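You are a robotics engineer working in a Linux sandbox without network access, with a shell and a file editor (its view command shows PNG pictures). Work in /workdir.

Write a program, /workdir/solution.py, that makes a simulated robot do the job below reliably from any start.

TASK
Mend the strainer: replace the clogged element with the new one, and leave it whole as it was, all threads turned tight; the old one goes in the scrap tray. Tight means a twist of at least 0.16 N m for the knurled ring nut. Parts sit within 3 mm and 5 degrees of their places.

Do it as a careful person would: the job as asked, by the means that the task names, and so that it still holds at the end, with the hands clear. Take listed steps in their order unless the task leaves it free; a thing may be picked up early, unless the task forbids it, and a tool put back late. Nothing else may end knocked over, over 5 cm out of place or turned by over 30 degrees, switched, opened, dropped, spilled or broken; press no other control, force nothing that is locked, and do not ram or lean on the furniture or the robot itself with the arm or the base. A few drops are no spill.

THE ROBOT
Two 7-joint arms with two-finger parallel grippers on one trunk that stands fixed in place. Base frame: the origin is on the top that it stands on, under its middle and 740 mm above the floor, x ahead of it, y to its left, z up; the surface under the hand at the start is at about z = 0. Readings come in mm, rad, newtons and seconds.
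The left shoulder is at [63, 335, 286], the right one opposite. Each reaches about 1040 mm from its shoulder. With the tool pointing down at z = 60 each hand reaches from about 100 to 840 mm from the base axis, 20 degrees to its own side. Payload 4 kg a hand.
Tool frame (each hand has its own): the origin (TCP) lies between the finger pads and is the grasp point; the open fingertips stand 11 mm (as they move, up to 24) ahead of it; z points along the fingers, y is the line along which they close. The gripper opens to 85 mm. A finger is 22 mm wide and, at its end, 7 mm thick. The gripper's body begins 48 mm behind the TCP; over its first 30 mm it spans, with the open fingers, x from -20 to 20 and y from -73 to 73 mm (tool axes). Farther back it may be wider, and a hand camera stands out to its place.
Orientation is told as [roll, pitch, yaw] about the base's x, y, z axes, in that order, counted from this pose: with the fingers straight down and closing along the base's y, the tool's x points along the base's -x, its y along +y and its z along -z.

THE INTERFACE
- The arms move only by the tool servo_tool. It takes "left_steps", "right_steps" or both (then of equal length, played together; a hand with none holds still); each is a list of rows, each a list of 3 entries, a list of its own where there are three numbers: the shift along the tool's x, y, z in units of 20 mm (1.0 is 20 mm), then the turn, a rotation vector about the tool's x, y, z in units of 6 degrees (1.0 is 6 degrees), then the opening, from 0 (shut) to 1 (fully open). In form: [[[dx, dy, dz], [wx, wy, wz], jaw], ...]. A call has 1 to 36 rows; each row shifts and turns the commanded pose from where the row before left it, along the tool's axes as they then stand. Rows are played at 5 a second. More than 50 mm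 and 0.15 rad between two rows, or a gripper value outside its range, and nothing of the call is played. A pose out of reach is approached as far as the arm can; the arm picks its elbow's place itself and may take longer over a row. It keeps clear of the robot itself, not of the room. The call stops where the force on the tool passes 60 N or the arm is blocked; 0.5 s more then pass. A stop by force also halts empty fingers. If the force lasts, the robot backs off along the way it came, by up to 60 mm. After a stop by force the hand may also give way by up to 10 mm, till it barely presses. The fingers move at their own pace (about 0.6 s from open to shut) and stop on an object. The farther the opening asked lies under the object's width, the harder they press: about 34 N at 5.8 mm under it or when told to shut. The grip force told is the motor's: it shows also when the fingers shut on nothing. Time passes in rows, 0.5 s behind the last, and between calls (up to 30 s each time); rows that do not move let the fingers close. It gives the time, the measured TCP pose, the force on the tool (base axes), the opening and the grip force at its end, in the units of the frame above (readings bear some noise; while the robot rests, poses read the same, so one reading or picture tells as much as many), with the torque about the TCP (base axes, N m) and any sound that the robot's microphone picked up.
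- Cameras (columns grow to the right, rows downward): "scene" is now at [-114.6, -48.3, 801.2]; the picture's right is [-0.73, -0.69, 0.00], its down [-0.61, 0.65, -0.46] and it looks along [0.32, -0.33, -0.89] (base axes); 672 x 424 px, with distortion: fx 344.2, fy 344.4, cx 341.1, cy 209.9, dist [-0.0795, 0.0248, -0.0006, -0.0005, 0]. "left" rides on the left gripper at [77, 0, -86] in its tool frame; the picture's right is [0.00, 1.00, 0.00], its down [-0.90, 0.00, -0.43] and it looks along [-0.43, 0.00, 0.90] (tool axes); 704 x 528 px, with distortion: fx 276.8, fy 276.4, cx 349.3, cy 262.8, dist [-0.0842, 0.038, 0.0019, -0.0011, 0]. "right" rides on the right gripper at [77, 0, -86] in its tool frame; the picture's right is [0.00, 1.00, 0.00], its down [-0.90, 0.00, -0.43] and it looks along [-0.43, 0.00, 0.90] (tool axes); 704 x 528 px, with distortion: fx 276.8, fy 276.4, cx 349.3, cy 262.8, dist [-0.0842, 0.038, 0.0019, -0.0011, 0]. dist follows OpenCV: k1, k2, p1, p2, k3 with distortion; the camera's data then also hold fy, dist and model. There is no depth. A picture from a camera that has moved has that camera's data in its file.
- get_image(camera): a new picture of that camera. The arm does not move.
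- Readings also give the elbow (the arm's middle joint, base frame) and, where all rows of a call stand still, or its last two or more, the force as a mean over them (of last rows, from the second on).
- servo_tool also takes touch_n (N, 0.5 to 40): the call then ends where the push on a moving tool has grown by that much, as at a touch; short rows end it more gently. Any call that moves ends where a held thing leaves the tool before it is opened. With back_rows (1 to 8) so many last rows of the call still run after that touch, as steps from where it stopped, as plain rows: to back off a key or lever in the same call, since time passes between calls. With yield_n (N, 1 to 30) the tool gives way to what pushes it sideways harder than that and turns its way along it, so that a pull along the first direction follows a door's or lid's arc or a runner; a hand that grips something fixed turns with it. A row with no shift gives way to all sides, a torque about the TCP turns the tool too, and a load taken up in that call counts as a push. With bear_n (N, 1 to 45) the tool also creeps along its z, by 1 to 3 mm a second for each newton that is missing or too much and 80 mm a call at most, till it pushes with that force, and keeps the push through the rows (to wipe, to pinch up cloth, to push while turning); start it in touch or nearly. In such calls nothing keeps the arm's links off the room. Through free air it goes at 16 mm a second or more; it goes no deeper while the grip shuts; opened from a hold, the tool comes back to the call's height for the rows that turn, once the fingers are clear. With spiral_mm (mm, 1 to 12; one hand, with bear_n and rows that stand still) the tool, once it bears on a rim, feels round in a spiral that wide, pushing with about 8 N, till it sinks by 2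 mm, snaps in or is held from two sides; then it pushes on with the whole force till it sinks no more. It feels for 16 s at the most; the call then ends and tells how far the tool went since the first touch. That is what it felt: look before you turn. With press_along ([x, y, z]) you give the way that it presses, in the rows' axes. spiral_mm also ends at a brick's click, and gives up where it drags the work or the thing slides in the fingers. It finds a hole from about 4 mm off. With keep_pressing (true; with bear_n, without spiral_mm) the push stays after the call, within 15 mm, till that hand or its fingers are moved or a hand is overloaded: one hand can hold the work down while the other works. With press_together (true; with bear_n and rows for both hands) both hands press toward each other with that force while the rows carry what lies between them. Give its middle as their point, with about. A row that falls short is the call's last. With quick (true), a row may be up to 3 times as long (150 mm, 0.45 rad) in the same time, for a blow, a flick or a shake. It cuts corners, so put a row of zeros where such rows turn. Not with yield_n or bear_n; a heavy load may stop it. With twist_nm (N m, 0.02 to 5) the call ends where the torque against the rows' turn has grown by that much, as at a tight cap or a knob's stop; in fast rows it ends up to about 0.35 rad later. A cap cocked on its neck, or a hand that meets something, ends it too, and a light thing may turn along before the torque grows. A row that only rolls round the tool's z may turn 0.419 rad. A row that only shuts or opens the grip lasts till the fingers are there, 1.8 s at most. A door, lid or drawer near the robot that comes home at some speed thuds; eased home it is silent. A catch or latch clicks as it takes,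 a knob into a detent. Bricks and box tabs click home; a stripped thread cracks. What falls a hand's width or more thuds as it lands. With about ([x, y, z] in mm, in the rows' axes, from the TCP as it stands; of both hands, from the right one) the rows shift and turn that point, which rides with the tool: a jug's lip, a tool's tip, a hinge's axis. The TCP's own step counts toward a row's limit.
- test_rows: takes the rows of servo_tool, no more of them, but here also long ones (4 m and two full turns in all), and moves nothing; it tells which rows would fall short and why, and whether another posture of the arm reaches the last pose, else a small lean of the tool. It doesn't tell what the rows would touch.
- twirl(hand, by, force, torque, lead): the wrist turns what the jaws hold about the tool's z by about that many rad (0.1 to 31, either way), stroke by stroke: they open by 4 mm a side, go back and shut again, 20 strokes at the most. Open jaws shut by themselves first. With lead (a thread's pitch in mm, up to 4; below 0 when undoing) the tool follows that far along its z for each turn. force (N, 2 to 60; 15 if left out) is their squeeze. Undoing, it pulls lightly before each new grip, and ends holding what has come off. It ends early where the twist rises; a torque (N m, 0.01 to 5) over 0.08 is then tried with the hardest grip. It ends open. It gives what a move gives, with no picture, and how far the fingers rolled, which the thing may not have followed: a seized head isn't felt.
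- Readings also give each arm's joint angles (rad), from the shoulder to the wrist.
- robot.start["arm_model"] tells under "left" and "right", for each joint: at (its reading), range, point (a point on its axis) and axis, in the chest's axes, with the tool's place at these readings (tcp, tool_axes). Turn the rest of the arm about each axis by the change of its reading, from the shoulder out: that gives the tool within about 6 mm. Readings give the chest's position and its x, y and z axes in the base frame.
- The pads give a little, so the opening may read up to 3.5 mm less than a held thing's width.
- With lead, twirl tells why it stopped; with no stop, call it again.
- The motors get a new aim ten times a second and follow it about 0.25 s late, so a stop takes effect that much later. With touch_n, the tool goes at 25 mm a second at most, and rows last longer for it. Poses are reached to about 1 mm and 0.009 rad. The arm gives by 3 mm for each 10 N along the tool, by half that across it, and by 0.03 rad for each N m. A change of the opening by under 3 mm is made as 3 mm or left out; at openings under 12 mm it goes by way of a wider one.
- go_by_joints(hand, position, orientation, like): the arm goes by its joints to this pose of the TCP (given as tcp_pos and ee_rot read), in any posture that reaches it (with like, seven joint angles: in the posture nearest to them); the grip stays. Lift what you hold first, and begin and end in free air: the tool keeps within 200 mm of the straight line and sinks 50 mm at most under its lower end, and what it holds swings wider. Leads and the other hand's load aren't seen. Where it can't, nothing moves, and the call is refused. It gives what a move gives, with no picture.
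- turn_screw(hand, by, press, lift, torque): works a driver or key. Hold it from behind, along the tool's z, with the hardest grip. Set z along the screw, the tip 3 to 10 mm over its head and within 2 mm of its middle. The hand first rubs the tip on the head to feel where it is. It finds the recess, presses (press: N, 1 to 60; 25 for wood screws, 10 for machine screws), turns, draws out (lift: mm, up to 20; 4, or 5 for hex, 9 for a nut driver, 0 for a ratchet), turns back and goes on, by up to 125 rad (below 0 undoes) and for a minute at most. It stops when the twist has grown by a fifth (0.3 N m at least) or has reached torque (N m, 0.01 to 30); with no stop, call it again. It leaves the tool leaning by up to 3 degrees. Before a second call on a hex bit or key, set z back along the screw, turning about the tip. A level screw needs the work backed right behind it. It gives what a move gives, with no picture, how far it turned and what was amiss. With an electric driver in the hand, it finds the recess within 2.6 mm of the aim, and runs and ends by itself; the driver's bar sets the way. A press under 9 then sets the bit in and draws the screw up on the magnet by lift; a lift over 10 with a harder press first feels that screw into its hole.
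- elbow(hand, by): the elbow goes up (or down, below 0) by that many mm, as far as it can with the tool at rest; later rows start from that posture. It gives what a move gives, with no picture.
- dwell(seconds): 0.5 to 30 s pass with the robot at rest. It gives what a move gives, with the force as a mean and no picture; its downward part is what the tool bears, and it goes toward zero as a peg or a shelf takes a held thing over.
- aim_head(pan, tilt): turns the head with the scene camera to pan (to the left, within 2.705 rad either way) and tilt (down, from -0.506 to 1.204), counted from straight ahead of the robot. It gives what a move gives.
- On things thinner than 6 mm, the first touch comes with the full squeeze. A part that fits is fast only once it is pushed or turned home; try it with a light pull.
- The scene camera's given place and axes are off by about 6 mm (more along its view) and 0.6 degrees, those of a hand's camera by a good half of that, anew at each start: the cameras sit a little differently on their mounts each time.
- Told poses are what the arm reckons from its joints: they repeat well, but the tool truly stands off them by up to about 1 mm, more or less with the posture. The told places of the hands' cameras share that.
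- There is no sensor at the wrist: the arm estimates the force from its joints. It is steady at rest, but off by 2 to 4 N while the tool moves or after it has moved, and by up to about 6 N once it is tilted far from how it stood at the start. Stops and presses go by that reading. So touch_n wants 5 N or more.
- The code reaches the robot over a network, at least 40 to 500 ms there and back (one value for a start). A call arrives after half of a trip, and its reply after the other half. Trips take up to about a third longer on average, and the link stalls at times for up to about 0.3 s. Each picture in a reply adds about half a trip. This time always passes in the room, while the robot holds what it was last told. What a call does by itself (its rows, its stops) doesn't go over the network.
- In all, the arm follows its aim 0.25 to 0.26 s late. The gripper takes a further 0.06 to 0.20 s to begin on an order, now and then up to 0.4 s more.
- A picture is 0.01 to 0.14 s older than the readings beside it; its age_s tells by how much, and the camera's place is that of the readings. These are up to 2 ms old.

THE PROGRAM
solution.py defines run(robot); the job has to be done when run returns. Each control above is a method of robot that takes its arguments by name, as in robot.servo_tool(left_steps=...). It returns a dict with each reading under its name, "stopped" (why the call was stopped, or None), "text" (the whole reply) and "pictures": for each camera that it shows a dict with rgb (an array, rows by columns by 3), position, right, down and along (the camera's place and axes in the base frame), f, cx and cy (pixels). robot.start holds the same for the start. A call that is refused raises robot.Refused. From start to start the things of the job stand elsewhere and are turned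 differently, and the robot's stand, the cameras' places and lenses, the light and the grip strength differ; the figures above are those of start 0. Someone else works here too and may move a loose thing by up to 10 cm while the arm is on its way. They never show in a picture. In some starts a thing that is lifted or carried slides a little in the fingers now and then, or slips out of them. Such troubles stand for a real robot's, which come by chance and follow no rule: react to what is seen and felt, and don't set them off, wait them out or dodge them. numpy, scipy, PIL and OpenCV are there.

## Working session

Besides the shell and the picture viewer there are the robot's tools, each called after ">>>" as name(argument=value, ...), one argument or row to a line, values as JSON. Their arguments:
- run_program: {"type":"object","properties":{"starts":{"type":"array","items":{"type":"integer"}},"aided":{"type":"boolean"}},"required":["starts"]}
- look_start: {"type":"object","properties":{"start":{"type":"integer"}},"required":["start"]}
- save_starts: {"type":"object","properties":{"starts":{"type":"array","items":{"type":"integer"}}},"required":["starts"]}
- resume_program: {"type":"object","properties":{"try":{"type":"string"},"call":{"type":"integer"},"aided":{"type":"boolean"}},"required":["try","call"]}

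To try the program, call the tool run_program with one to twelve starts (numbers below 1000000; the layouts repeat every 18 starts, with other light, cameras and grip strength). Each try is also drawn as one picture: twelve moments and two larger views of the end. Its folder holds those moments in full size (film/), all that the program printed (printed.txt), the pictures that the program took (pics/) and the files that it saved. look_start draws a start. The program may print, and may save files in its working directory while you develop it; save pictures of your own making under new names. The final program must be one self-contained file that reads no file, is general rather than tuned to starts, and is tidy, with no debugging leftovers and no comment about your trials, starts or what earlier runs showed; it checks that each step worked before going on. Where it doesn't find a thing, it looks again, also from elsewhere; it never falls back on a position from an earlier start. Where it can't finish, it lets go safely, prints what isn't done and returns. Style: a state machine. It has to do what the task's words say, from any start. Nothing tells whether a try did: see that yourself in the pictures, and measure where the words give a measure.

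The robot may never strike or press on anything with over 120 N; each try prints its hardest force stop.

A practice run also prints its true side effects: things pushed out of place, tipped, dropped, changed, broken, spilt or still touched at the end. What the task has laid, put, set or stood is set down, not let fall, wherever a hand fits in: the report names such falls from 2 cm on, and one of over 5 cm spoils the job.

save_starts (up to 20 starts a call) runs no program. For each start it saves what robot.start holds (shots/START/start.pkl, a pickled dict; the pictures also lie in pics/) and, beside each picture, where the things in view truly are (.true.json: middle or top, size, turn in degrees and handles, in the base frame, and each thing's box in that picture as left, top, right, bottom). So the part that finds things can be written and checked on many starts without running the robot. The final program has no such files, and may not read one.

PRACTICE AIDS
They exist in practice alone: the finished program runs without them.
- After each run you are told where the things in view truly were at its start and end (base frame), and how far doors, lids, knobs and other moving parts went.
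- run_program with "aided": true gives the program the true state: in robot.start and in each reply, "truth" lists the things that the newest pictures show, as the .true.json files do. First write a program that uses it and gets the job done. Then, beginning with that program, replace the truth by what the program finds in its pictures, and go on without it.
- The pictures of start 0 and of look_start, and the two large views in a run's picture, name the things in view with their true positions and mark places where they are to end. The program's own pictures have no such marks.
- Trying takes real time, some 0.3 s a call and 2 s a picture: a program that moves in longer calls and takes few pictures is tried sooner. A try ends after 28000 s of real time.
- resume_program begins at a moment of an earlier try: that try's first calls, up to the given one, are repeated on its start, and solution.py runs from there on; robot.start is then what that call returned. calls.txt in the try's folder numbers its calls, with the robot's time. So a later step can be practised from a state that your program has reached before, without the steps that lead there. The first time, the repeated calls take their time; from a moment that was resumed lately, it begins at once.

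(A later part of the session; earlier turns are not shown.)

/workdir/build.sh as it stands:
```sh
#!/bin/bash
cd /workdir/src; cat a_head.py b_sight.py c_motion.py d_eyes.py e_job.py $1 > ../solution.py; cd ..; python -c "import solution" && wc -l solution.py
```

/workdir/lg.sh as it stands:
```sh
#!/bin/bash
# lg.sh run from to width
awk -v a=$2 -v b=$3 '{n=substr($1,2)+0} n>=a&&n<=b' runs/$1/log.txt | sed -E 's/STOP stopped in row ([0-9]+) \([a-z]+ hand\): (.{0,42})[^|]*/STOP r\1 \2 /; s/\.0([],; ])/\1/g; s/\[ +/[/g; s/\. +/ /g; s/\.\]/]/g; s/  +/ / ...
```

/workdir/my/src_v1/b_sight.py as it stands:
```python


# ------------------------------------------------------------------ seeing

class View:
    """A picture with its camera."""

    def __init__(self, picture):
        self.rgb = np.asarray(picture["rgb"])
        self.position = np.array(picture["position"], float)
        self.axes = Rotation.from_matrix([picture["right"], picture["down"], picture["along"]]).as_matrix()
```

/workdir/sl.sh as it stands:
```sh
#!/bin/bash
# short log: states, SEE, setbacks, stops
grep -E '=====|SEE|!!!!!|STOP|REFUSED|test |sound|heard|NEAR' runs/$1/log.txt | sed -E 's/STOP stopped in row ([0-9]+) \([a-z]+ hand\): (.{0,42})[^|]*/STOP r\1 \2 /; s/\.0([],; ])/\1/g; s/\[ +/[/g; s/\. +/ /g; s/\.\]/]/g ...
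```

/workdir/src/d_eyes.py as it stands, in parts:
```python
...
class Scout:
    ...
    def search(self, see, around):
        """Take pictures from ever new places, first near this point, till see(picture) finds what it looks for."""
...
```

>>> run_program(
  starts=[17,53,19,20,21,27,30,34,24,26,28,29],
  aided=true,
)

```text
start 17: the program ran to its end; ended at 2986 s after 2347 calls; force stops 0; side effects: none; picture: runs/024_start17/film.png
truly, at the start (base frame, mm): clear strainer dome middle [62.0, -221.0, 89.0], turned -45.0 degrees; knurled ring nut middle [62.0, -221.0, 57.0], turned -45.0 degrees; clogged element middle [62.0, -221.0, 90.0], turned -45.0 degrees; scrap top [628.0, -405.0, 4.0], turned 37.0 degrees; shop paper roll middle [402.0, -617.0, 115.0], turned 49.0 degrees; strainer leaflet middle [354.0, -245.0, 133.0], turned -37.0 degrees; scrap tray middle [628.0, -405.0, 15.0], turned 37.0 degrees
truly, at the end (base frame, mm): new element middle [62.0, -221.0, 90.0], turned 58.0 degrees; clear strainer dome middle [62.0, -221.0, 89.0], turned 125.0 degrees; knurled ring nut middle [62.0, -221.0, 57.0], turned -44.0 degrees; clogged element middle [198.0, 5.0, 15.0], turned -94.0 degrees; strainer leaflet middle [354.0, -245.0, 133.0], turned -37.0 degrees
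Setback while trying to undo the ring nut: the fingers have not got the ring nut.
Setback while trying to take out the clogged element: the left arm was stopped on its way: it fell short.
Setback while trying to tighten the ring nut: the ring nut does not come tight.
Setback while trying to put the clogged element in the scrap tray: the clogged element has left the right hand.
Setback while trying to put the clogged element in the scrap tray: the clogged element could not be gripped.
Setback while trying to put the clogged element in the scrap tray: the clogged element could not be gripped.
Setback while trying to put the clogged element in the scrap tray: the right arm was stopped on its way: it fell short.
Setback while trying to put the clogged element in the scrap tray: the right arm was stopped on its way: it fell short.
Setback while trying to put the clogged element in the scrap tray: row 1 steps farther than a row can; nothing moved.
Setback while trying to put the clogged element in the scrap tray: row 1 steps farther than a row can; nothing moved.
Not done: put the clogged element in the scrap tray.

start 53: the program ran to its end; ended at 1618 s after 1370 calls; force stops 0; side effects: none; picture: runs/024_start53/film.png
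truly, at the start (base frame, mm): new element middle [169.0, -436.0, 27.0], turned 125.0 degrees; clear strainer dome middle [62.0, -221.0, 89.0], turned -45.0 degrees; knurled ring nut middle [62.0, -221.0, 57.0], turned -45.0 degrees; clogged element middle [62.0, -221.0, 90.0], turned -45.0 degrees; scrap top [628.0, -405.0, 4.0], turned 37.0 degrees; shop paper roll middle [402.0, -616.0, 115.0], turned 49.0 degrees; strainer leaflet middle [354.0, -245.0, 133.0], turned -37.0 degrees; scrap tray middle [628.0, -405.0, 15.0], turned 37.0 degrees
truly, at the end (base frame, mm): new element middle [62.0, -221.0, 90.0], turned 57.0 degrees; clear strainer dome middle [62.0, -221.0, 89.0], turned 114.0 degrees; knurled ring nut middle [62.0, -221.0, 57.0], turned -29.0 degrees; clogged element middle [624.0, -402.0, 31.0], turned 154.0 degrees; scrap top [628.0, -405.0, 4.0], turned 37.0 degrees
Setback while trying to tighten the ring nut: the ring nut does not come tight.
Setback while trying to find the scrap tray: the left arm was stopped on its way: it fell short.
The strainer is mended, and the clogged element is in the scrap tray.

start 19: the program ran to its end; ended at 620 s after 376 calls; force stops 0; side effects: none; picture: runs/024_start19/film.png
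truly, at the start (base frame, mm): new element middle [205.0, -72.0, 27.0], turned -112.0 degrees; clear strainer dome middle [168.0, -185.0, 89.0], turned -45.0 degrees; knurled ring nut middle [168.0, -185.0, 57.0], turned -45.0 degrees; clogged element middle [168.0, -185.0, 90.0], turned -45.0 degrees; scrap top [839.0, -250.0, 4.0], turned 48.0 degrees; strainer leaflet middle [491.0, -143.0, 133.0], turned -50.0 degrees; shop paper roll middle [508.0, -581.0, 115.0], turned 49.0 degrees
truly, at the end (base frame, mm): new element middle [169.0, -185.0, 90.0], turned -120.0 degrees; clear strainer dome middle [169.0, -186.0, 89.0], turned -42.0 degrees; knurled ring nut middle [168.0, -185.0, 57.0], turned 58.0 degrees; clogged element middle [838.0, -249.0, 31.0], turned -16.0 degrees; scrap top [839.0, -250.0, 4.0], turned 48.0 degrees
The strainer is mended, and the clogged element is in the scrap tray.

start 20: the program ran to its end; ended at 704 s after 446 calls; force stops 0; side effects: none; picture: runs/024_start20/film.png
truly, at the start (base frame, mm): new element middle [235.0, -380.0, 27.0], turned 130.0 degrees; clear strainer dome middle [168.0, -185.0, 89.0], turned -45.0 degrees; knurled ring nut middle [168.0, -185.0, 57.0], turned -45.0 degrees; clogged element middle [168.0, -185.0, 90.0], turned -45.0 degrees; scrap top [823.0, -287.0, 4.0], turned 63.0 degrees; strainer leaflet middle [531.0, -111.0, 133.0], turned -40.0 degrees; shop paper roll middle [508.0, -581.0, 115.0], turned 49.0 degrees
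truly, at the end (base frame, mm): new element middle [168.0, -185.0, 90.0], turned 124.0 degrees; clear strainer dome middle [168.0, -186.0, 89.0], turned -48.0 degrees; knurled ring nut middle [168.0, -185.0, 57.0], turned 63.0 degrees; clogged element middle [815.0, -302.0, 31.0], turned -75.0 degrees
The strainer is mended, and the clogged element is in the scrap tray.

start 21: the program ran to its end; ended at 948 s after 553 calls; force stops 0; side effects: none; picture: runs/024_start21/film.png
truly, at the start (base frame, mm): new element middle [322.0, -349.0, 27.0], turned -159.0 degrees; clear strainer dome middle [204.0, -221.0, 89.0], turned -45.0 degrees; knurled ring nut middle [204.0, -221.0, 57.0], turned -45.0 degrees; clogged element middle [204.0, -221.0, 90.0], turned -45.0 degrees; scrap top [869.0, -346.0, 4.0], turned 57.0 degrees; shop paper roll middle [543.0, -617.0, 115.0], turned 49.0 degrees; strainer leaflet middle [492.0, -201.0, 133.0], turned -25.0 degrees
truly, at the end (base frame, mm): new element middle [204.0, -220.0, 90.0], turned -174.0 degrees; clear strainer dome middle [203.0, -221.0, 89.0], turned -67.0 degrees; knurled ring nut middle [204.0, -221.0, 57.0], turned 47.0 degrees; clogged element middle [867.0, -345.0, 31.0], turned 100.0 degrees; scrap top [869.0, -346.0, 4.0], turned 57.0 degrees
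Setback while trying to put back the dome and the ring nut: the dome did not find its seat.
The strainer is mended, and the clogged element is in the scrap tray.

start 27: the program ran to its end; ended at 728 s after 419 calls; force stops 0; side effects: none; picture: runs/024_start27/film.png
truly, at the start (base frame, mm): new element middle [311.0, -408.0, 27.0], turned -66.0 degrees; clear strainer dome middle [168.0, -256.0, 89.0], turned -45.0 degrees; knurled ring nut middle [168.0, -256.0, 57.0], turned -45.0 degrees; clogged element middle [168.0, -256.0, 90.0], turned -45.0 degrees; scrap top [845.0, -404.0, 4.0], turned 69.0 degrees; shop paper roll middle [508.0, -652.0, 115.0], turned 49.0 degrees; strainer leaflet middle [480.0, -284.0, 133.0], turned -38.0 degrees
truly, at the end (base frame, mm): new element middle [168.0, -256.0, 90.0], turned -7.0 degrees; clear strainer dome middle [169.0, -256.0, 89.0], turned -50.0 degrees; knurled ring nut middle [168.0, -256.0, 57.0], turned 61.0 degrees; clogged element middle [846.0, -404.0, 31.0], turned -64.0 degrees
The strainer is mended, and the clogged element is in the scrap tray.

start 30: the program ran to its end; ended at 816 s after 444 calls; force stops 0; side effects: none; picture: runs/024_start30/film.png
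truly, at the start (base frame, mm): new element middle [344.0, -457.0, 27.0], turned -73.0 degrees; clear strainer dome middle [239.0, -256.0, 89.0], turned -45.0 degrees; knurled ring nut middle [239.0, -256.0, 57.0], turned -45.0 degrees; clogged element middle [239.0, -256.0, 90.0], turned -45.0 degrees; scrap top [860.0, -430.0, 4.0], turned 47.0 degrees; shop paper roll middle [578.0, -652.0, 115.0], turned 49.0 degrees; strainer leaflet middle [607.0, -212.0, 133.0], turned -64.0 degrees
truly, at the end (base frame, mm): new element middle [239.0, -256.0, 90.0], turned -44.0 degrees; clear strainer dome middle [239.0, -256.0, 89.0], turned -46.0 degrees; knurled ring nut middle [239.0, -256.0, 57.0], turned -121.0 degrees; clogged element middle [860.0, -431.0, 31.0], turned -76.0 degrees
The strainer is mended, and the clogged element is in the scrap tray.

start 34: the program ran to its end; ended at 626 s after 408 calls; force stops 0; side effects: none; picture: runs/024_start34/film.png
truly, at the start (base frame, mm): new element middle [142.0, -301.0, 27.0], turned 96.0 degrees; clear strainer dome middle [204.0, -221.0, 89.0], turned -45.0 degrees; knurled ring nut middle [204.0, -221.0, 57.0], turned -45.0 degrees; clogged element middle [204.0, -221.0, 90.0], turned -45.0 degrees; scrap top [803.0, -394.0, 4.0], turned 59.0 degrees; strainer leaflet middle [541.0, -218.0, 133.0], turned -49.0 degrees; shop paper roll middle [543.0, -616.0, 115.0], turned 49.0 degrees
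truly, at the end (base frame, mm): new element middle [204.0, -221.0, 90.0], turned 117.0 degrees; clear strainer dome middle [204.0, -221.0, 89.0], turned -46.0 degrees; knurled ring nut middle [204.0, -221.0, 57.0], turned -128.0 degrees; clogged element middle [803.0, -394.0, 31.0], turned 23.0 degrees; scrap top [803.0, -394.0, 4.0], turned 59.0 degrees
The strainer is mended, and the clogged element is in the scrap tray.

start 24: the program ran to its end; ended at 698 s after 426 calls; force stops 0; side effects: none; picture: runs/024_start24/film.png
truly, at the start (base frame, mm): new element middle [393.0, -430.0, 27.0], turned 164.0 degrees; clear strainer dome middle [133.0, -221.0, 89.0], turned -45.0 degrees; knurled ring nut middle [133.0, -221.0, 57.0], turned -45.0 degrees; clogged element middle [133.0, -221.0, 90.0], turned -45.0 degrees; scrap top [678.0, -371.0, 4.0], turned 65.0 degrees; shop paper roll middle [472.0, -617.0, 115.0], turned 49.0 degrees; strainer leaflet middle [395.0, -86.0, 133.0], turned -63.0 degrees; scrap tray middle [678.0, -371.0, 15.0], turned 65.0 degrees
truly, at the end (base frame, mm): new element middle [133.0, -221.0, 90.0], turned -143.0 degrees; clear strainer dome middle [133.0, -221.0, 89.0], turned -45.0 degrees; knurled ring nut middle [133.0, -221.0, 57.0], turned 60.0 degrees; clogged element middle [674.0, -370.0, 31.0], turned -107.0 degrees; scrap top [678.0, -371.0, 4.0], turned 65.0 degrees; strainer leaflet middle [395.0, -86.0, 133.0], turned -63.0 degrees
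The strainer is mended, and the clogged element is in the scrap tray.

start 26: the program ran to its end; ended at 686 s after 434 calls; force stops 0; side effects: none; picture: runs/024_start26/film.png
truly, at the start (base frame, mm): new element middle [49.0, -216.0, 27.0], turned -174.0 degrees; clear strainer dome middle [98.0, -115.0, 89.0], turned -45.0 degrees; knurled ring nut middle [98.0, -115.0, 57.0], turned -45.0 degrees; clogged element middle [98.0, -115.0, 90.0], turned -45.0 degrees; shop paper roll middle [437.0, -511.0, 115.0], turned 49.0 degrees; strainer leaflet middle [433.0, -131.0, 133.0], turned -57.0 degrees
truly, at the end (base frame, mm): new element middle [97.0, -115.0, 90.0], turned -168.0 degrees; clear strainer dome middle [98.0, -115.0, 89.0], turned -57.0 degrees; knurled ring nut middle [98.0, -115.0, 57.0], turned 62.0 degrees; clogged element middle [771.0, -254.0, 31.0], turned -112.0 degrees; strainer leaflet middle [433.0, -131.0, 133.0], turned -57.0 degrees
Setback while trying to take out the clogged element: the clogged element has left the left hand.
Setback while trying to put the clogged element in the scrap tray: the right arm was stopped on its way: it fell short.
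Setback while trying to put the clogged element in the scrap tray: the right arm was stopped on its way: stopped in row 4 (left hand): the arm was blocked (hand on the other arm); the commanded pose is now the measured one.
The strainer is mended, and the clogged element is in the scrap tray.

start 28: the program ran to its end; ended at 782 s after 452 calls; force stops 0; side effects: none; picture: runs/024_start28/film.png
truly, at the start (base frame, mm): new element middle [184.0, -173.0, 27.0], turned -89.0 degrees; clear strainer dome middle [62.0, -150.0, 89.0], turned -45.0 degrees; knurled ring nut middle [62.0, -150.0, 57.0], turned -45.0 degrees; clogged element middle [62.0, -150.0, 90.0], turned -45.0 degrees; scrap top [708.0, -216.0, 4.0], turned 59.0 degrees; shop paper roll middle [402.0, -546.0, 115.0], turned 49.0 degrees; strainer leaflet middle [404.0, -68.0, 133.0], turned -60.0 degrees
truly, at the end (base frame, mm): new element middle [63.0, -150.0, 90.0], turned -102.0 degrees; clear strainer dome middle [62.0, -150.0, 89.0], turned -42.0 degrees; knurled ring nut middle [62.0, -150.0, 57.0], turned -123.0 degrees; clogged element middle [705.0, -213.0, 31.0], turned -84.0 degrees; strainer leaflet middle [405.0, -65.0, 133.0], turned -59.0 degrees
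The strainer is mended, and the clogged element is in the scrap tray.

start 29: the program ran to its end; ended at 716 s after 481 calls; force stops 0; side effects: none; picture: runs/024_start29/film.png
truly, at the start (base frame, mm): new element middle [229.0, -333.0, 27.0], turned 158.0 degrees; clear strainer dome middle [98.0, -185.0, 89.0], turned -45.0 degrees; knurled ring nut middle [98.0, -185.0, 57.0], turned -45.0 degrees; clogged element middle [98.0, -185.0, 90.0], turned -45.0 degrees; shop paper roll middle [437.0, -581.0, 115.0], turned 49.0 degrees; strainer leaflet middle [410.0, -82.0, 133.0], turned -39.0 degrees
truly, at the end (base frame, mm): new element middle [97.0, -186.0, 90.0], turned 152.0 degrees; clear strainer dome middle [98.0, -186.0, 89.0], turned -45.0 degrees; knurled ring nut middle [98.0, -185.0, 57.0], turned 7.0 degrees; strainer leaflet middle [410.0, -82.0, 133.0], turned -39.0 degrees
The strainer is mended, and the clogged element is in the scrap tray.
```

```bash
cd /workdir && for s in 17 53; do echo "== $s"; ./sl.sh 024_start$s 150 | grep -E "=====|!!!!!|sweep|elbow|bears" | awk '/elbow/{n++; if(n>4)next} /bears/{m++; if(m>3)next} {print}'| head -36; grep -c "SEE elbow" runs/024_start$s/log.txt; done
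```

```text
== 17
#0 [0] ===== SURVEY
#21 [45] ===== LOCATE
#42 [75] ===== UNSCREW
#49 [87] SEE sweep [3.8 4.8]
#210 [307] !!!!! Setback('the fingers have not got the ring nut')
#210 [307] ===== UNSCREW
#222 [314] SEE sweep [3.8 4.3]
#500 [680] ===== LIFT_DOME
#517 [709] ===== PULL_OLD
#533 [729] !!!!! Setback('the left arm was stopped on its way: it fell short')
#533 [729] ===== PULL_OLD
#540 [741] ===== FIT_NEW
#617 [873] ===== FIT_DOME
#646 [915] ===== TIGHTEN
#657 [922] SEE sweep [3.9 4.5]
#689 [962] SEE bears_twist False undone 36.9
#739 [1024] SEE bears_twist False undone 33.6
#759 [1048] SEE bears_twist False undone 33.6
#1796 [2216] !!!!! Setback('the ring nut does not come tight')
#1796 [2216] ===== TIGHTEN
#1807 [2223] SEE sweep [3.9 4.5]
#1889 [2325] ===== FIND_TRAY
#1906 [2345] ===== SCRAP_OLD
#1925 [2380] !!!!! Setback('the clogged element has left the right hand')
#1926 [2381] ===== SCRAP_OLD
#1926 [2381] ===== FIND_TRAY
#1987 [2477] SEE elbow left [55.2, -18.2, 523] -> [56.1, -17, 522.8] [-240.5, -119.6, 189.5] [0.002, 0, 1.944] None
#1991 [2484] SEE elbow left [228, 99.9, 595] -> [75, 185, 681] [-17.6, -96.2, 269.4] [-0.005, 0.002, 2.274] None
#2144 [2701] !!!!! Setback('the clogged element could not be gripped')
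#2144 [2701] ===== SCRAP_OLD
#2144 [2701] ===== FIND_TRAY
#2318 [2951] !!!!! Setback('the clogged element could not be gripped')
#2318 [2951] ===== SCRAP_OLD
#2318 [2951] ===== FIND_TRAY
#2336 [2979] !!!!! Setback('the right arm was stopped on its way: it fell short')
#2336 [2979] ===== SCRAP_OLD
2
== 53
#0 [0] ===== SURVEY
#15 [32] ===== LOCATE
#37 [64] ===== UNSCREW
#51 [79] SEE sweep [3.8 4.4]
#473 [582] ===== LIFT_DOME
#490 [609] ===== PULL_OLD
#507 [635] ===== FIT_NEW
#584 [757] ===== FIT_DOME
#613 [797] ===== TIGHTEN
#620 [803] SEE sweep [3.9 4.9]
#646 [831] SEE bears_twist False undone 36.3
#702 [893] SEE bears_twist False undone 32.9
#788 [991] SEE bears_twist False undone 24.7
#1163 [1378] !!!!! Setback('the ring nut does not come tight')
#1163 [1378] ===== TIGHTEN
#1174 [1384] SEE sweep [3.9 4.5]
#1315 [1539] ===== FIND_TRAY
#1318 [1543] !!!!! Setback('the left arm was stopped on its way: it fell short')
#1318 [1543] ===== FIND_TRAY
#1333 [1558] ===== SCRAP_OLD
#1365 [1611] ===== CLEAR
0
```

```bash
cd /workdir && ./lg.sh 024_start17 196 222 200 | cut -d'|' -f1 | cut -c1-190; echo; ./lg.sh 024_start53 1100 1112 220 | sed -E 's/\| new.*knu/knu/' | cut -c1-190; grep -h "^#[0-9]* \[[0-9]*\] L.*twist" runs/024_start53/log.txt | awk 'NR%6==1' | sed -E 's/.*\] \[[^,]*,[^,]*,([^]]*)\] F.*q3 ([-0-9.]*).*(knu[^;]*).*/\1 q3 \2 \3/' | cut -c1-100
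```

```text
#196 [288] L as-58 6 [61.6, -222.5, 72.8] [0.003, -0.002, -1.963] F [-2.7, 1.3, 8.8] Tz -0.05 w 60.7 g 31.6 q3 0.368 
#197 [288] L as-58 1 [61.6, -222.5, 72.8] [0.003, 0, -1.963] F [-2.9, 1.3, 8.9] Tz -0.03 w 60.7 g 31.7 q3 0.368 
#198 [289] L as-58 1 [61.5, -222.5, 72.8] [0.003, -0.002, -1.963] F [-2.2, 3.1, 15.7] Tz -0.02 w 60.4 g 31.1 q3 0.368 
#199 [291] L as-58 1 [61.5, -222.4, 72.7] [0.003, -0.002, -1.963] F [-1.7, -1.1, 0.5] Tz -0.01 w 70.3 g 0 q3 0.368 
#200 [292] L as-34 4 [60.9, -222.5, 72.6] [0.009, -0.007, -2.471] F [-1.5, 3.1, 13.3] Tz 0.07 w 70.3 g 0.1 q3 0.234 
#201 [294] L as-34 1 [60.6, -222.3, 72.7] [0.004, -0.003, -2.471] F [-0.5, 4, 13.9] Tz -0.01 w 60.7 g 31.8 q3 0.234 
#202 [296] L as-55 6 [61.3, -222.7, 72.7] [0.004, -0.002, -2.003] F [0.1, 4.9, 13.5] Tz -0.1 w 60.7 g 30.7 q3 0.358 
#203 [297] L as-55 1 [61.3, -222.7, 72.8] [0.002, -0.002, -2] F [-0.6, 5.6, 14.1] Tz -0.14 w 60.7 g 32.5 q3 0.36 
#204 [298] L as-55 1 [61.3, -222.8, 72.8] [0.002, -0.003, -1.998] F [-0.7, 8.4, 21.1] Tz -0.09 w 60.7 g 31.8 q3 0.36 
#205 [299] L as-55 1 [61.3, -222.8, 72.9] [0.002, -0.003, -1.998] F [0.2, 1.3, 0.8] Tz -0.03 w 71 g 0.1 q3 0.36 
#206 [300] L as-35 3 [60.7, -222.6, 72.5] [0.007, -0.008, -2.463] F [-2.7, 7.2, 19.2] Tz 0.1 w 71 g 0 q3 0.236 
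#207 [302] L as-35 1 [60.5, -222.4, 72.6] [0.004, -0.005, -2.463] F [-2.2, 7, 19.8] Tz -0.04 w 61.1 g 31.7 q3 0.237 
#208 [304] L as-35 1 [60.5, -222.3, 72.9] [0.004, -0.005, -2.463] F [-0.5, 0.5, 0.2] Tz -0.1 w 70 g 0.1 q3 0.237 
#209 [305] L as-41 2 [60, -223.2, 72.3] [0.007, -0.011, -2.306] F [-4.2, 6.1, 19.3] Tz -0.11 w 70 g 0 q3 0.278 
#210 [307] L as-40 6 [62, -220.3, 146.8] [-0.003, 0, -2.299] F [0.5, 0.1, 0.3] Tz 0.03 w 70 g 0 q3 0.304 
#210 [307] !!!!! Setback('the fingers have not got the ring nut')
#210 [307] ----- cpu 0.5
#210 [307] ===== UNSCREW
#211 [308] L as-40 1 [62, -220.1, 146.3] [-0.003, 0, -2.299] F [0.4, 0.2, 0.6] Tz 0.03 w 70 g 0.1 q3 0.304 
#213 [309] L as-40 1 [62, -220.2, 146.4] [-0.003, 0, -2.299] F [0.5, 0.2, 0.5] Tz 0.04 w 70 g 0.1 q3 0.304 
#214 [310] L as-40 1 [60.8, -219.6, 157] [-0.003, 0, -2.299] F [-0.2, 0, -1.1] Tz -0.21 w 70 g 0 q3 0.305 
#215 [314] L as-42 16 {'touch_n': 12} [61.1, -219.8, 77] [-0.005, 0.001, -2.299] F [-1, 0.1, -0.1] Tz 0.02 w 70 g 0.1 q3 0.279 
#217 [314] test left hand would fall short: row 4, 5, 6, 7 (row 4: the arm would meet the other arm; short by 0 mm and 0.122 rad; another posture of the arm reaches the last pose)
#218 [314] test left hand would fall short: row 4, 5, 6, 7 (row 4: the arm would meet the other arm; short by 0 mm and 0.087 rad; another posture of the arm reaches the last pose)
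#219 [314] test left hand would fall short: row 5, 6, 7 (row 5: the arm would meet the other arm; short by 0 mm and 0.105 rad; another posture of the arm reaches the last pose)
#220 [314] test left hand would fall short: row 5, 6, 7 (row 5: the arm would meet the other arm; short by 0 mm and 0.052 rad; another posture of the arm reaches the last pose)
#221 [314] test left hand would fall short: row 7 (row 7: the arm would meet the other arm; short by 0 mm and 0.07 rad; no clear posture reaches the last pose from here; it does with the too
#222 [314] SEE sweep [3.8 4.3]

#1100 [1307] L as-63 5 {'twist_nm': 0.3} [61.9, -221.3, 78.3] [0.002, -0.002, -1.829] F [0.2, 0.7, 3.6] Tz 0.01 w 57.6 g 17.8 q3 0.403 knu [62 -221 60] y-52 t0; clo [-
#1101 [1308] L as-63 1 [61.9, -221.1, 78.2] [0, -0.002, -1.829] F [-1.8, 0.8, -0.2] Tz 0 w 70 g 0 q3 0.403 | 
#1102 [1309] L as-63 1 [60.2, -220.2, 77.3] [0.002, -0.002, -1.831] F [-1.9, 0.8, 0] Tz 0.02 w 70 g 0.2 q3 0.403 | 
#1103 [1310] L as-63 2 [60.4, -220.2, 77.3] [0.002, -0.002, -1.829] F [-1.9, 0.8, 0] Tz 0.02 w 70 g 0.1 q3 0.403 | 
#1104 [1311] L as-64 1 [62.2, -220.8, 78] [0.004, -0.002, -1.832] F [1.5, 1.6, 2.2] Tz -0.01 w 57.6 g 38.1 q3 0.405 | 
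#1105 [1312] L as-61 2 [62.2, -220.8, 78] [0.003, 0, -1.881] F [1.7, 2.1, 2.4] Tz 0.04 w 57.6 g 37.8 q3 0.393 knu [62 -221 60] y-55 t0; clo [-116 -141 27] y-65 t0
#1106 [1313] L as-59 2 [62.2, -220.8, 78] [0.003, 0, -1.927] F [2.4, 3.4, 3.1] Tz -0.01 w 57.6 g 37.3 q3 0.38 knu [62 -221 60] y-57 t0; clo [-116 -141 27] y-65 t0
#1107 [1314] L as-56 2 [62.2, -220.8, 77.9] [0.003, 0.002, -1.98] F [2.3, 3.5, 2.9] Tz -0.04 w 57.6 g 37.9 q3 0.367 knu [62 -221 60] y-60 t0; clo [-116 -141 27] y-65 t
#1108 [1315] L as-54 2 [62.2, -220.8, 77.9] [0.005, 0.002, -2.03] F [2.1, 3.2, 2.6] Tz -0.03 w 57.6 g 37.6 q3 0.356 knu [62 -221 60] y-63 t0; clo [-116 -141 27] y-65 t
#1109 [1316] L as-52 2 [62.2, -220.8, 77.9] [0.005, 0.002, -2.077] F [1.3, 3, 3] Tz -0.02 w 57.6 g 37.3 q3 0.344 knu [62 -221 60] y-66 t0; clo [-116 -141 27] y-65 t0
#1110 [1317] L as-50 2 [62.2, -220.8, 77.9] [0.005, 0.002, -2.129] F [1.1, 3, 1.9] Tz 0.05 w 57.6 g 38 q3 0.33 knu [62 -221 60] y-69 t0; clo [-116 -141 27] y-65 t0
#1111 [1318] L as-48 2 [62.2, -220.8, 77.9] [0.006, 0.002, -2.179] F [1.2, 2.6, 1.7] Tz 0.06 w 57.6 g 38 q3 0.318 knu [62 -221 60] y-72 t0; clo [-116 -141 27] y-65 t0
#1112 [1319] L as-45 2 [62.2, -220.8, 77.9] [0.005, 0.002, -2.231] F [1.5, 0.8, 1.2] Tz 0.05 w 57.6 g 37 q3 0.304 knu [62 -221 60] y-75 t0; clo [-116 -141 27] y-65 t0
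 -2.428 q3 0.204 knu [  62. -221.   65.] y-88 t0
 -2.431 q3 0.26 knu [  62. -221.   65.] y105 t0
 -2.433 q3 0.255 knu [  62. -221.   64.] y-124 t0
 -2.434 q3 0.25 knu [  62. -221.   63.] y-35 t0
#838 [1042] L as-63 5 {'twist_nm': 0.3} [62.1, -220.9, 77.4] [-0.002, -0.003, -1.822] F [1.7, 1.7, 1
 -2.438 q3 0.246 knu [  62. -221.   61.] y-22 t0
 -2.424 q3 0.253 knu [  62. -221.   61.] y170 t0
 -2.431 q3 0.25 knu [  62. -221.   60.] y4 t0
#1080 [1288] L as-64 5 {'twist_nm': 0.3} [62.0, -221.6, 77.3] [0.002, -0.003, -1.801] F [1.9, 0.5, 0
 -2.431 q3 0.14 knu [  62. -221.   59.] y111 t0
 -2.429 q3 0.147 knu [  62. -221.   58.] y-56 t0
 -1.824 q3 0.333 knu [  62. -221.   57.] y145 t0
```

```bash
cd /workdir && cat > solution.py <<'E'
import numpy as np, math, re
from scipy.spatial.transform import Rotation
def run(robot):
    u=math.radians(6)
    def ax(r,h): return Rotation.from_euler("xyz", r[h+'_ee_rot']).as_matrix() * [-1, 1, -1]
    def first(rows):
        t=robot.test_rows(left_steps=rows)['text']
        m=re.search(r'\(row (\d+): the arm would meet the ([a-z\' ]*)',t) or re.search(r'\(row (\d+): (.{8})',t)
        return (int(m.group(1)),m.group(2)[:5]) if m else (99,'')
    def probe(r):
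        A=ax(r,'left'); o=[]
        for d in (0,0.3,0.6,0.9):
            B=A@Rotation.from_rotvec([0,0,-d]).as_matrix()
            rows=[[[0,0,0],[0,0,-d/3/u],70/85]]*3+[[list(B.T@[0,-1/20,0]),[0,0,0],70/85]]*20
            n,w=first(rows); o.append(f'{n-4}{w}')
        print(r['right_tcp_pos'],r['right_joint angles'][:3],'spare mm at dyaw 0,.3,.6,.9:',o,'yaw range',first([[[0,0,0],[0,0,0.05/u],70/85]]*30),first([[[0,0,0],[0,0,-0.05/u],70/85]]*30))
    r=robot.dwell(seconds=0.5); print(r['left_tcp_pos'],r['left_ee_rot'],r['left_joint angles']); probe(r)
    for b,rad in ((-1.2,560),(-0.9,560),(-1.5,700),(-1.9,560),(-2.3,560)):
        A=ax(r,'right'); g=np.array([60+rad*math.cos(b),-330+rad*math.sin(b),390]); d=g-r['right_tcp_pos']; n=int(np.linalg.norm(d)/35)+1
        r=robot.servo_tool(right_steps=[[list(A.T@d/20/n),[0,0,0],1]]*n); probe(r)
    r=robot.servo_tool(left_steps=[[[0,0,0],[0,0,0.2/u],70/85]]*4); print(r['text']); print([k for k in r])
E
```

```text
(no output)
```

>>> resume_program(
  try="020_start17",
  call=32,
)

```text
start 17: the program ran to its end; ended at 99 s after 43 calls; force stops 0; side effects: none; picture: runs/025_start17/film.png
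truly, at the start (base frame, mm): clear strainer dome middle [62.0, -221.0, 89.0], turned -45.0 degrees; knurled ring nut middle [62.0, -221.0, 57.0], turned -45.0 degrees; clogged element middle [62.0, -221.0, 90.0], turned -45.0 degrees; scrap top [628.0, -405.0, 4.0], turned 37.0 degrees; shop paper roll middle [402.0, -617.0, 115.0], turned 49.0 degrees; strainer leaflet middle [354.0, -245.0, 133.0], turned -37.0 degrees; scrap tray middle [628.0, -405.0, 15.0], turned 37.0 degrees
truly, at the end (base frame, mm): new element middle [169.0, -436.0, 27.0], turned 125.0 degrees; knurled ring nut middle [62.0, -221.0, 57.0], turned -45.0 degrees; scrap top [628.0, -405.0, 4.0], turned 37.0 degrees; strainer leaflet middle [354.0, -245.0, 133.0], turned -37.0 degrees
[60.8, -220.7, 78.7] [0.001, 0.001, -2.307] [1.78, 0.815, 0.377, 1.438, -0.333, 0.949, -2.15]
[99.4, -888.4, 389.8] [-1.288, 0.675, 0.625] spare mm at dyaw 0,.3,.6,.9: ['95', '95', '4robot', '4robot'] yaw range (99, '') (99, '')
[263.3, -853.2, 390.5] [-0.993, 0.684, 0.623] spare mm at dyaw 0,.3,.6,.9: ['95', '95', '-1other', '-2other'] yaw range (99, '') (99, '')
[407.2, -769.6, 390.7] [-0.696, 0.679, 0.62] spare mm at dyaw 0,.3,.6,.9: ['95', '95', '-2other', '-2other'] yaw range (99, '') (99, '')
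[251.1, -904.1, 388.0] [-1.253, 0.885, -0.01] spare mm at dyaw 0,.3,.6,.9: ['95', '95', '4robot', '3robot'] yaw range (99, '') (99, '')
[-122.4, -860.3, 390.7] [-1.895, 0.654, 0.035] spare mm at dyaw 0,.3,.6,.9: ['95', '95', '5robot', '4robot'] yaw range (99, '') (99, '')
[-312.7, -746.9, 389.8] [-2.286, 0.648, 0.052] spare mm at dyaw 0,.3,.6,.9: ['95', '95', '5other', '4other'] yaw range (99, '') (99, '')
clock: 98.5
left_tcp_pos: [60.5, -220.7, 78.4]
left_ee_rot: [0.002, 0.002, -2.55]
left_wrist_force: [0.7, -0.2, 1.1]
left_ft_torque: [-0.02, 0.13, -0.06]
left_grip_width: 70.3
left_grasp_force: 0.0
left_joint angles: [1.745, 0.81, 0.314, 1.436, -0.278, 0.939, -1.951]
left_elbow: [11.8, 28.0, 574.9]
left hand out of reach, approached as far as the arm can: row 2 (row 2: the arm would meet the robot's body; short by 0.0 mm and 0.157 rad)
right_tcp_pos: [-312.2, -747.1, 390.1]
right_ee_rot: [-0.002, -0.001, -0.803]
right_wrist_force: [0.2, -0.5, 0.8]
right_ft_torque: [0.13, -0.05, -0.03]
right_grip_width: 85.1
right_grasp_force: 0.0
right_joint angles: [-2.285, 0.646, 0.054, 0.674, -0.037, 1.82, -1.625]
right_elbow: [-109.9, -518.0, 621.0]
left joints allow a turn about the tool's z of: [0.0, -0.698]
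chest position: [-0.1, -0.1, 285.8]
chest axes: [[1.0, 0.0, 0.0], [0.0, 1.0, 0.0], [0.0, 0.0, 1.0]]
head pan, tilt: [-0.702, 0.942]
['stopped', 'text', 'clock', 'left_tcp_pos', 'left_ee_rot', 'left_wrist_force', 'left_ft_torque', 'left_grip_width', 'left_grasp_force', 'left_joint angles', 'left_elbow', 'left hand out of reach, approached as far as the arm can', 'right_tcp_pos', 'right_ee_rot', 'right_wrist_force', 'right_ft_torque', 'right_grip_width', 'right_grasp_force', 'right_joint angles', 'right_elbow', "left joints allow a turn about the tool's z of", 'chest position', 'chest axes', 'head pan, tilt', 'pictures']
```

```bash
cd /workdir && ./build.sh z_aid.py; cat $(ls -d runs/025*)/printed.txt | cut -c1-420 | head -14
```

```text
1356 solution.py
[60.8, -220.7, 78.7] [0.001, 0.001, -2.307] [1.78, 0.815, 0.377, 1.438, -0.333, 0.949, -2.15]
[99.4, -888.4, 389.8] [-1.288, 0.675, 0.625] spare mm at dyaw 0,.3,.6,.9: ['95', '95', '4robot', '4robot'] yaw range (99, '') (99, '')
[263.3, -853.2, 390.5] [-0.993, 0.684, 0.623] spare mm at dyaw 0,.3,.6,.9: ['95', '95', '-1other', '-2other'] yaw range (99, '') (99, '')
[407.2, -769.6, 390.7] [-0.696, 0.679, 0.62] spare mm at dyaw 0,.3,.6,.9: ['95', '95', '-2other', '-2other'] yaw range (99, '') (99, '')
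[251.1, -904.1, 388.0] [-1.253, 0.885, -0.01] spare mm at dyaw 0,.3,.6,.9: ['95', '95', '4robot', '3robot'] yaw range (99, '') (99, '')
[-122.4, -860.3, 390.7] [-1.895, 0.654, 0.035] spare mm at dyaw 0,.3,.6,.9: ['95', '95', '5robot', '4robot'] yaw range (99, '') (99, '')
[-312.7, -746.9, 389.8] [-2.286, 0.648, 0.052] spare mm at dyaw 0,.3,.6,.9: ['95', '95', '5other', '4other'] yaw range (99, '') (99, '')
clock: 98.5
left_tcp_pos: [60.5, -220.7, 78.4]
left_ee_rot: [0.002, 0.002, -2.55]
left_wrist_force: [0.7, -0.2, 1.1]
left_ft_torque: [-0.02, 0.13, -0.06]
left_grip_width: 70.3
left_grasp_force: 0.0
```

```bash
cd /workdir && n=$(grep -m1 'fell short' runs/024_start26/log.txt | sed -E 's/#([0-9]+).*/\1/'); ./lg.sh 024_start26 $((n-12)) $((n+14)) 250 | grep -v -e '-----' | sed -E 's/\| new.*//; s/ F \[.* q3/ q3/' | cut -c1-200; grep -h -E "NEAR|SEE elbow" runs/024_start{19,20,21,27,30,34,24,26,28,29}/log.txt | cut -c1-130 | head -30
```

```text
#401 [646] test right hand would fall short: row 10, 11, 12, 13, 14, 15, 16, 17, 18, 19, 20, 21, 22, 23, 24, 25, 26, 27, 28 (row 10: the arm would meet the other arm; short by 15 mm and 0.017 rad; ano
#402 [646] test right hand would fall short: row 9, 10, 11, 12, 13, 14, 15, 16, 17, 18, 19, 20, 21, 22, 23, 24, 25, 26, 27, 28 (row 9: the arm would meet the other arm; short by 10 mm and 0 rad; anoth
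#403 [646] test right hand would fall short: row 10, 11, 12, 13, 14, 15, 16, 17, 18, 19, 20, 21, 22, 23, 24, 25, 26, 27, 28 (row 10: the arm would meet the other arm; short by 29 mm and 0.122 rad; ano
#404 [646] test right hand would fall short: row 10, 11, 12, 13, 14, 15, 16, 17, 18, 19, 20, 21, 22, 23, 24, 25, 26, 27, 28 (row 10: the arm would meet the other arm; short by 39 mm and 0.157 rad; ano
#405 [646] test right hand would fall short: row 5, 6, 7, 8, 9, 10, 11, 12, 13, 14, 15, 16, 17, 18, 19, 20, 21, 22, 23, 24, 25, 26, 27, 28 (row 5: the arm would meet the other arm; short by 25 mm and 
#406 [646] test right hand would fall short: row 7, 8, 9, 10, 11, 12, 13, 14, 15, 16, 17, 18, 19, 20, 21, 22, 23, 24, 25, 26, 27, 28 (row 7: the arm would meet the other arm; short by 28 mm and 0 rad;
#407 [646] test right hand would fall short: row 10, 11, 12, 13, 14, 15, 16, 17, 18, 19, 20, 21, 22 (row 10: the arm would meet the other arm; short by 24 mm and 0.017 rad; another posture of the arm 
#408 [646] test right hand would fall short: row 8, 9, 10, 11, 12, 13, 14, 15, 16 (row 8: the arm would meet the other arm; short by 17 mm and 0.017 rad; another posture of the arm reaches the last po
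#410 [649] R as-33 7 [165.3, 13, 230.9] [-0.002, 0.217, -2.672] q3 -0.51 
#411 [651] R as2 7 [166.2, -5.2, 367.8] [-0.003, 0.262, -2.768] q3 -0.504 
#412 [653] R as-19 7 [257.9, 13.4, 379] [0, 0.272, -2.913] q3 -0.426 
#413 [655] R as-27 6 [336.4, 25.8, 351.7] [-0.049, 0.297, -2.976] q3 -0.354 
#413 [655] !!!!! Setback('the right arm was stopped on its way: it fell short')
#413 [655] ===== SCRAP_OLD
#415 [656] R as-33 7 [355.9, 33, 344.9] [-0.049, 0.229, -3.048] q3 -0.34 STOP r4 the arm was blocked (hand on the other arm 
#415 [656] !!!!! Setback('the right arm was stopped on its way: stopped in row 4 (left hand): the arm was blocked (hand on the other arm); the commanded pose is now the measured one')
#415 [656] ===== SCRAP_OLD
#417 [659] R as-84 6 [461.4, 28.8, 312.4] [-0.003, 0.243, -3.129] q3 -0.667 
#418 [661] R as-86 6 [554.5, -19.6, 248.8] [-0.001, 0.192, 3.016] q3 -0.606 
#419 [663] R as-80 6 [637.2, -82.7, 190.5] [0, 0.141, 2.896] q3 -0.541 
#420 [664] R as-72 6 [708.3, -160.8, 134.9] [0, 0.101, 2.769] q3 -0.515 
#421 [666] R as-53 6 [771, -254.4, 98.5] [0, 0.176, 2.524] q3 -0.41 
#422 [666] pic right | 
#422 [666] SEE see_tray True [0.96] [771.2 -254.4] err [0.2 -0.4] yaw 0.2
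#423 [672] R as-57 23 {'touch_n': 6} [771.8, -253.8, 53.4] [0.004, 0.175, 2.526] q3 -0.419 STOP r21 the force on the tool changed by as much a 
#424 [673] R as-57 5 {'touch_n': 6} [771.4, -254, 53.4] [0.004, 0.175, 2.526] q3 -0.417 STOP r4 the force on the tool changed by as much a | 
#425 [674] R as-57 1 [771.4, -253.9, 53.2] [0.004, 0.175, 2.526] q3 -0.417 | 
#426 [676] R as-54 5 [771.1, -254.3, 97.3] [0.002, 0.175, 2.526] q3 -0.421 | 
#427 [677] R as-54 1 [771.2, -254.2, 97.6] [0.002, 0.175, 2.526] q3 -0.421 | 
#426 [738] SEE elbow right [271.9, -237.0, 638.0] -> [171.0, -209.0, 673.0] [182.1, -51.4, 91.8] [0.002, 0.005, 3.098] None
```

```bash
cd /workdir && wc -l src/*.py solution.py && cat build.sh && cat src/a_head.py
```

```text
    80 src/a_head.py
   249 src/b_sight.py
   309 src/c_motion.py
   198 src/d_eyes.py
   440 src/e_job.py
    80 src/z_aid.py
   106 src/z_lay.py
  1356 solution.py
  2818 total
#!/bin/bash
cd /workdir/src; cat a_head.py b_sight.py c_motion.py d_eyes.py e_job.py $1 > ../solution.py; cd ..; python -c "import solution" && wc -l solution.py
"""Mend the fuel strainer: swap its element, close it tight, and scrap the old element.

The left arm works on the strainer. The right arm fetches what the left cannot reach and
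takes the old element to the scrap tray. Things are found by fitting their outlines to the
pictures. Lengths are in mm and angles in rad. A pose is [x, y, z, yaw, pitch]: the hand
turned about the upright, then leaned about its jaws' line.
"""

import contextlib
import enum
import itertools
import math
from collections import Counter, namedtuple

import cv2
import numpy as np
from scipy.spatial.transform import Rotation

# The things of the job. "seat" is the height of a part's foot on the strainer, "grip" the
# height of the TCP over that foot, and "hang" how far the ring nut hangs below the dome.
Part = namedtuple("Part", "label width radius height grip seat hang")
NEW = Part("new element", 30, 15, 54, 45, 63, 0)
OLD = Part("clogged element", 30, 15, 54, 48, 63, 0)
DOME = Part("dome", 44, 29, 64, 51, 57, 8)
CAP_Z = 49                          # the top of an element's end cap; a knob stands on it
RING_WIDTH, RING_HEIGHT, RING_GRIP_Z = 58, 15, 78.5
BODY_RADIUS, SPIGOT_TOP = 32, 75
TIGHT = 0.22                        # N m that the ring nut has to be seen to bear
BENCH = (700.0, 400.0)              # half length, half width
PLATE = (62.0, 46.0, 5.0)           # half length, half width, height
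TRAY = (70.0, 50.0, 30.0)
TRAY_FLOOR = 4
LEAFLET = (210.0, 96.0, 265.0)
LEAFLET_LEAN = math.radians(30)
ROLL_RADIUS, ROLL_HEIGHT = 56, 230

# Where a loose part is: "lie" is None if it stands, else the yaw from its foot to its cap.
Place = namedtuple("Place", "xy lie")

# The robot.
SHOULDER_Z, UPPER_ARM, FOREARM, HAND_LENGTH = 286, 421, 314, 310
CAMERA_MOUNT = np.array([77.0, 0.0, -86.0])
SHUT_TIPS = 23.5                    # how far the shut fingertips stand ahead of the TCP
OPEN = 70                           # jaw opening on the way to a part
RISE = 45                           # height at which parts are carried and approached
REST = {"left": (330, -0.75, 420), "right": (560, -1.5, 390)}   # radius, bearing, height


class Setback(Exception):
    """A step did not work; it may be tried again."""


def heading(angle):
    return np.stack([np.cos(angle), np.sin(angle)], -1)


def to_local(points, place):
    """Coordinates of points along and across a thing that stands at place = (x, y, yaw)."""
    dx, dy = points[..., 0] - place[0], points[..., 1] - place[1]
    c, s = math.cos(place[2]), math.sin(place[2])
    return c * dx + s * dy, c * dy - s * dx


def to_base(points, places):
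    """Points (K, 3) of a thing, in the base frame, for each of its places (..., 3)."""
    places = np.asarray(places, float)[..., None, :]
    c, s = np.cos(places[..., 2]), np.sin(places[..., 2])
    x, y, z = np.asarray(points, float).T
    return np.stack([places[..., 0] + c * x - s * y, places[..., 1] + s * x + c * y, z + 0 * c], -1)


def grid(*axes):
    return np.stack(np.meshgrid(*axes, indexing="ij"), -1).reshape(-1, len(axes))


def turned(spots, yaws):
    """Places (x, y, yaw): each of the spots with each of the yaws."""
    return np.concatenate([spots + [0, 0, yaw] for yaw in yaws])
```

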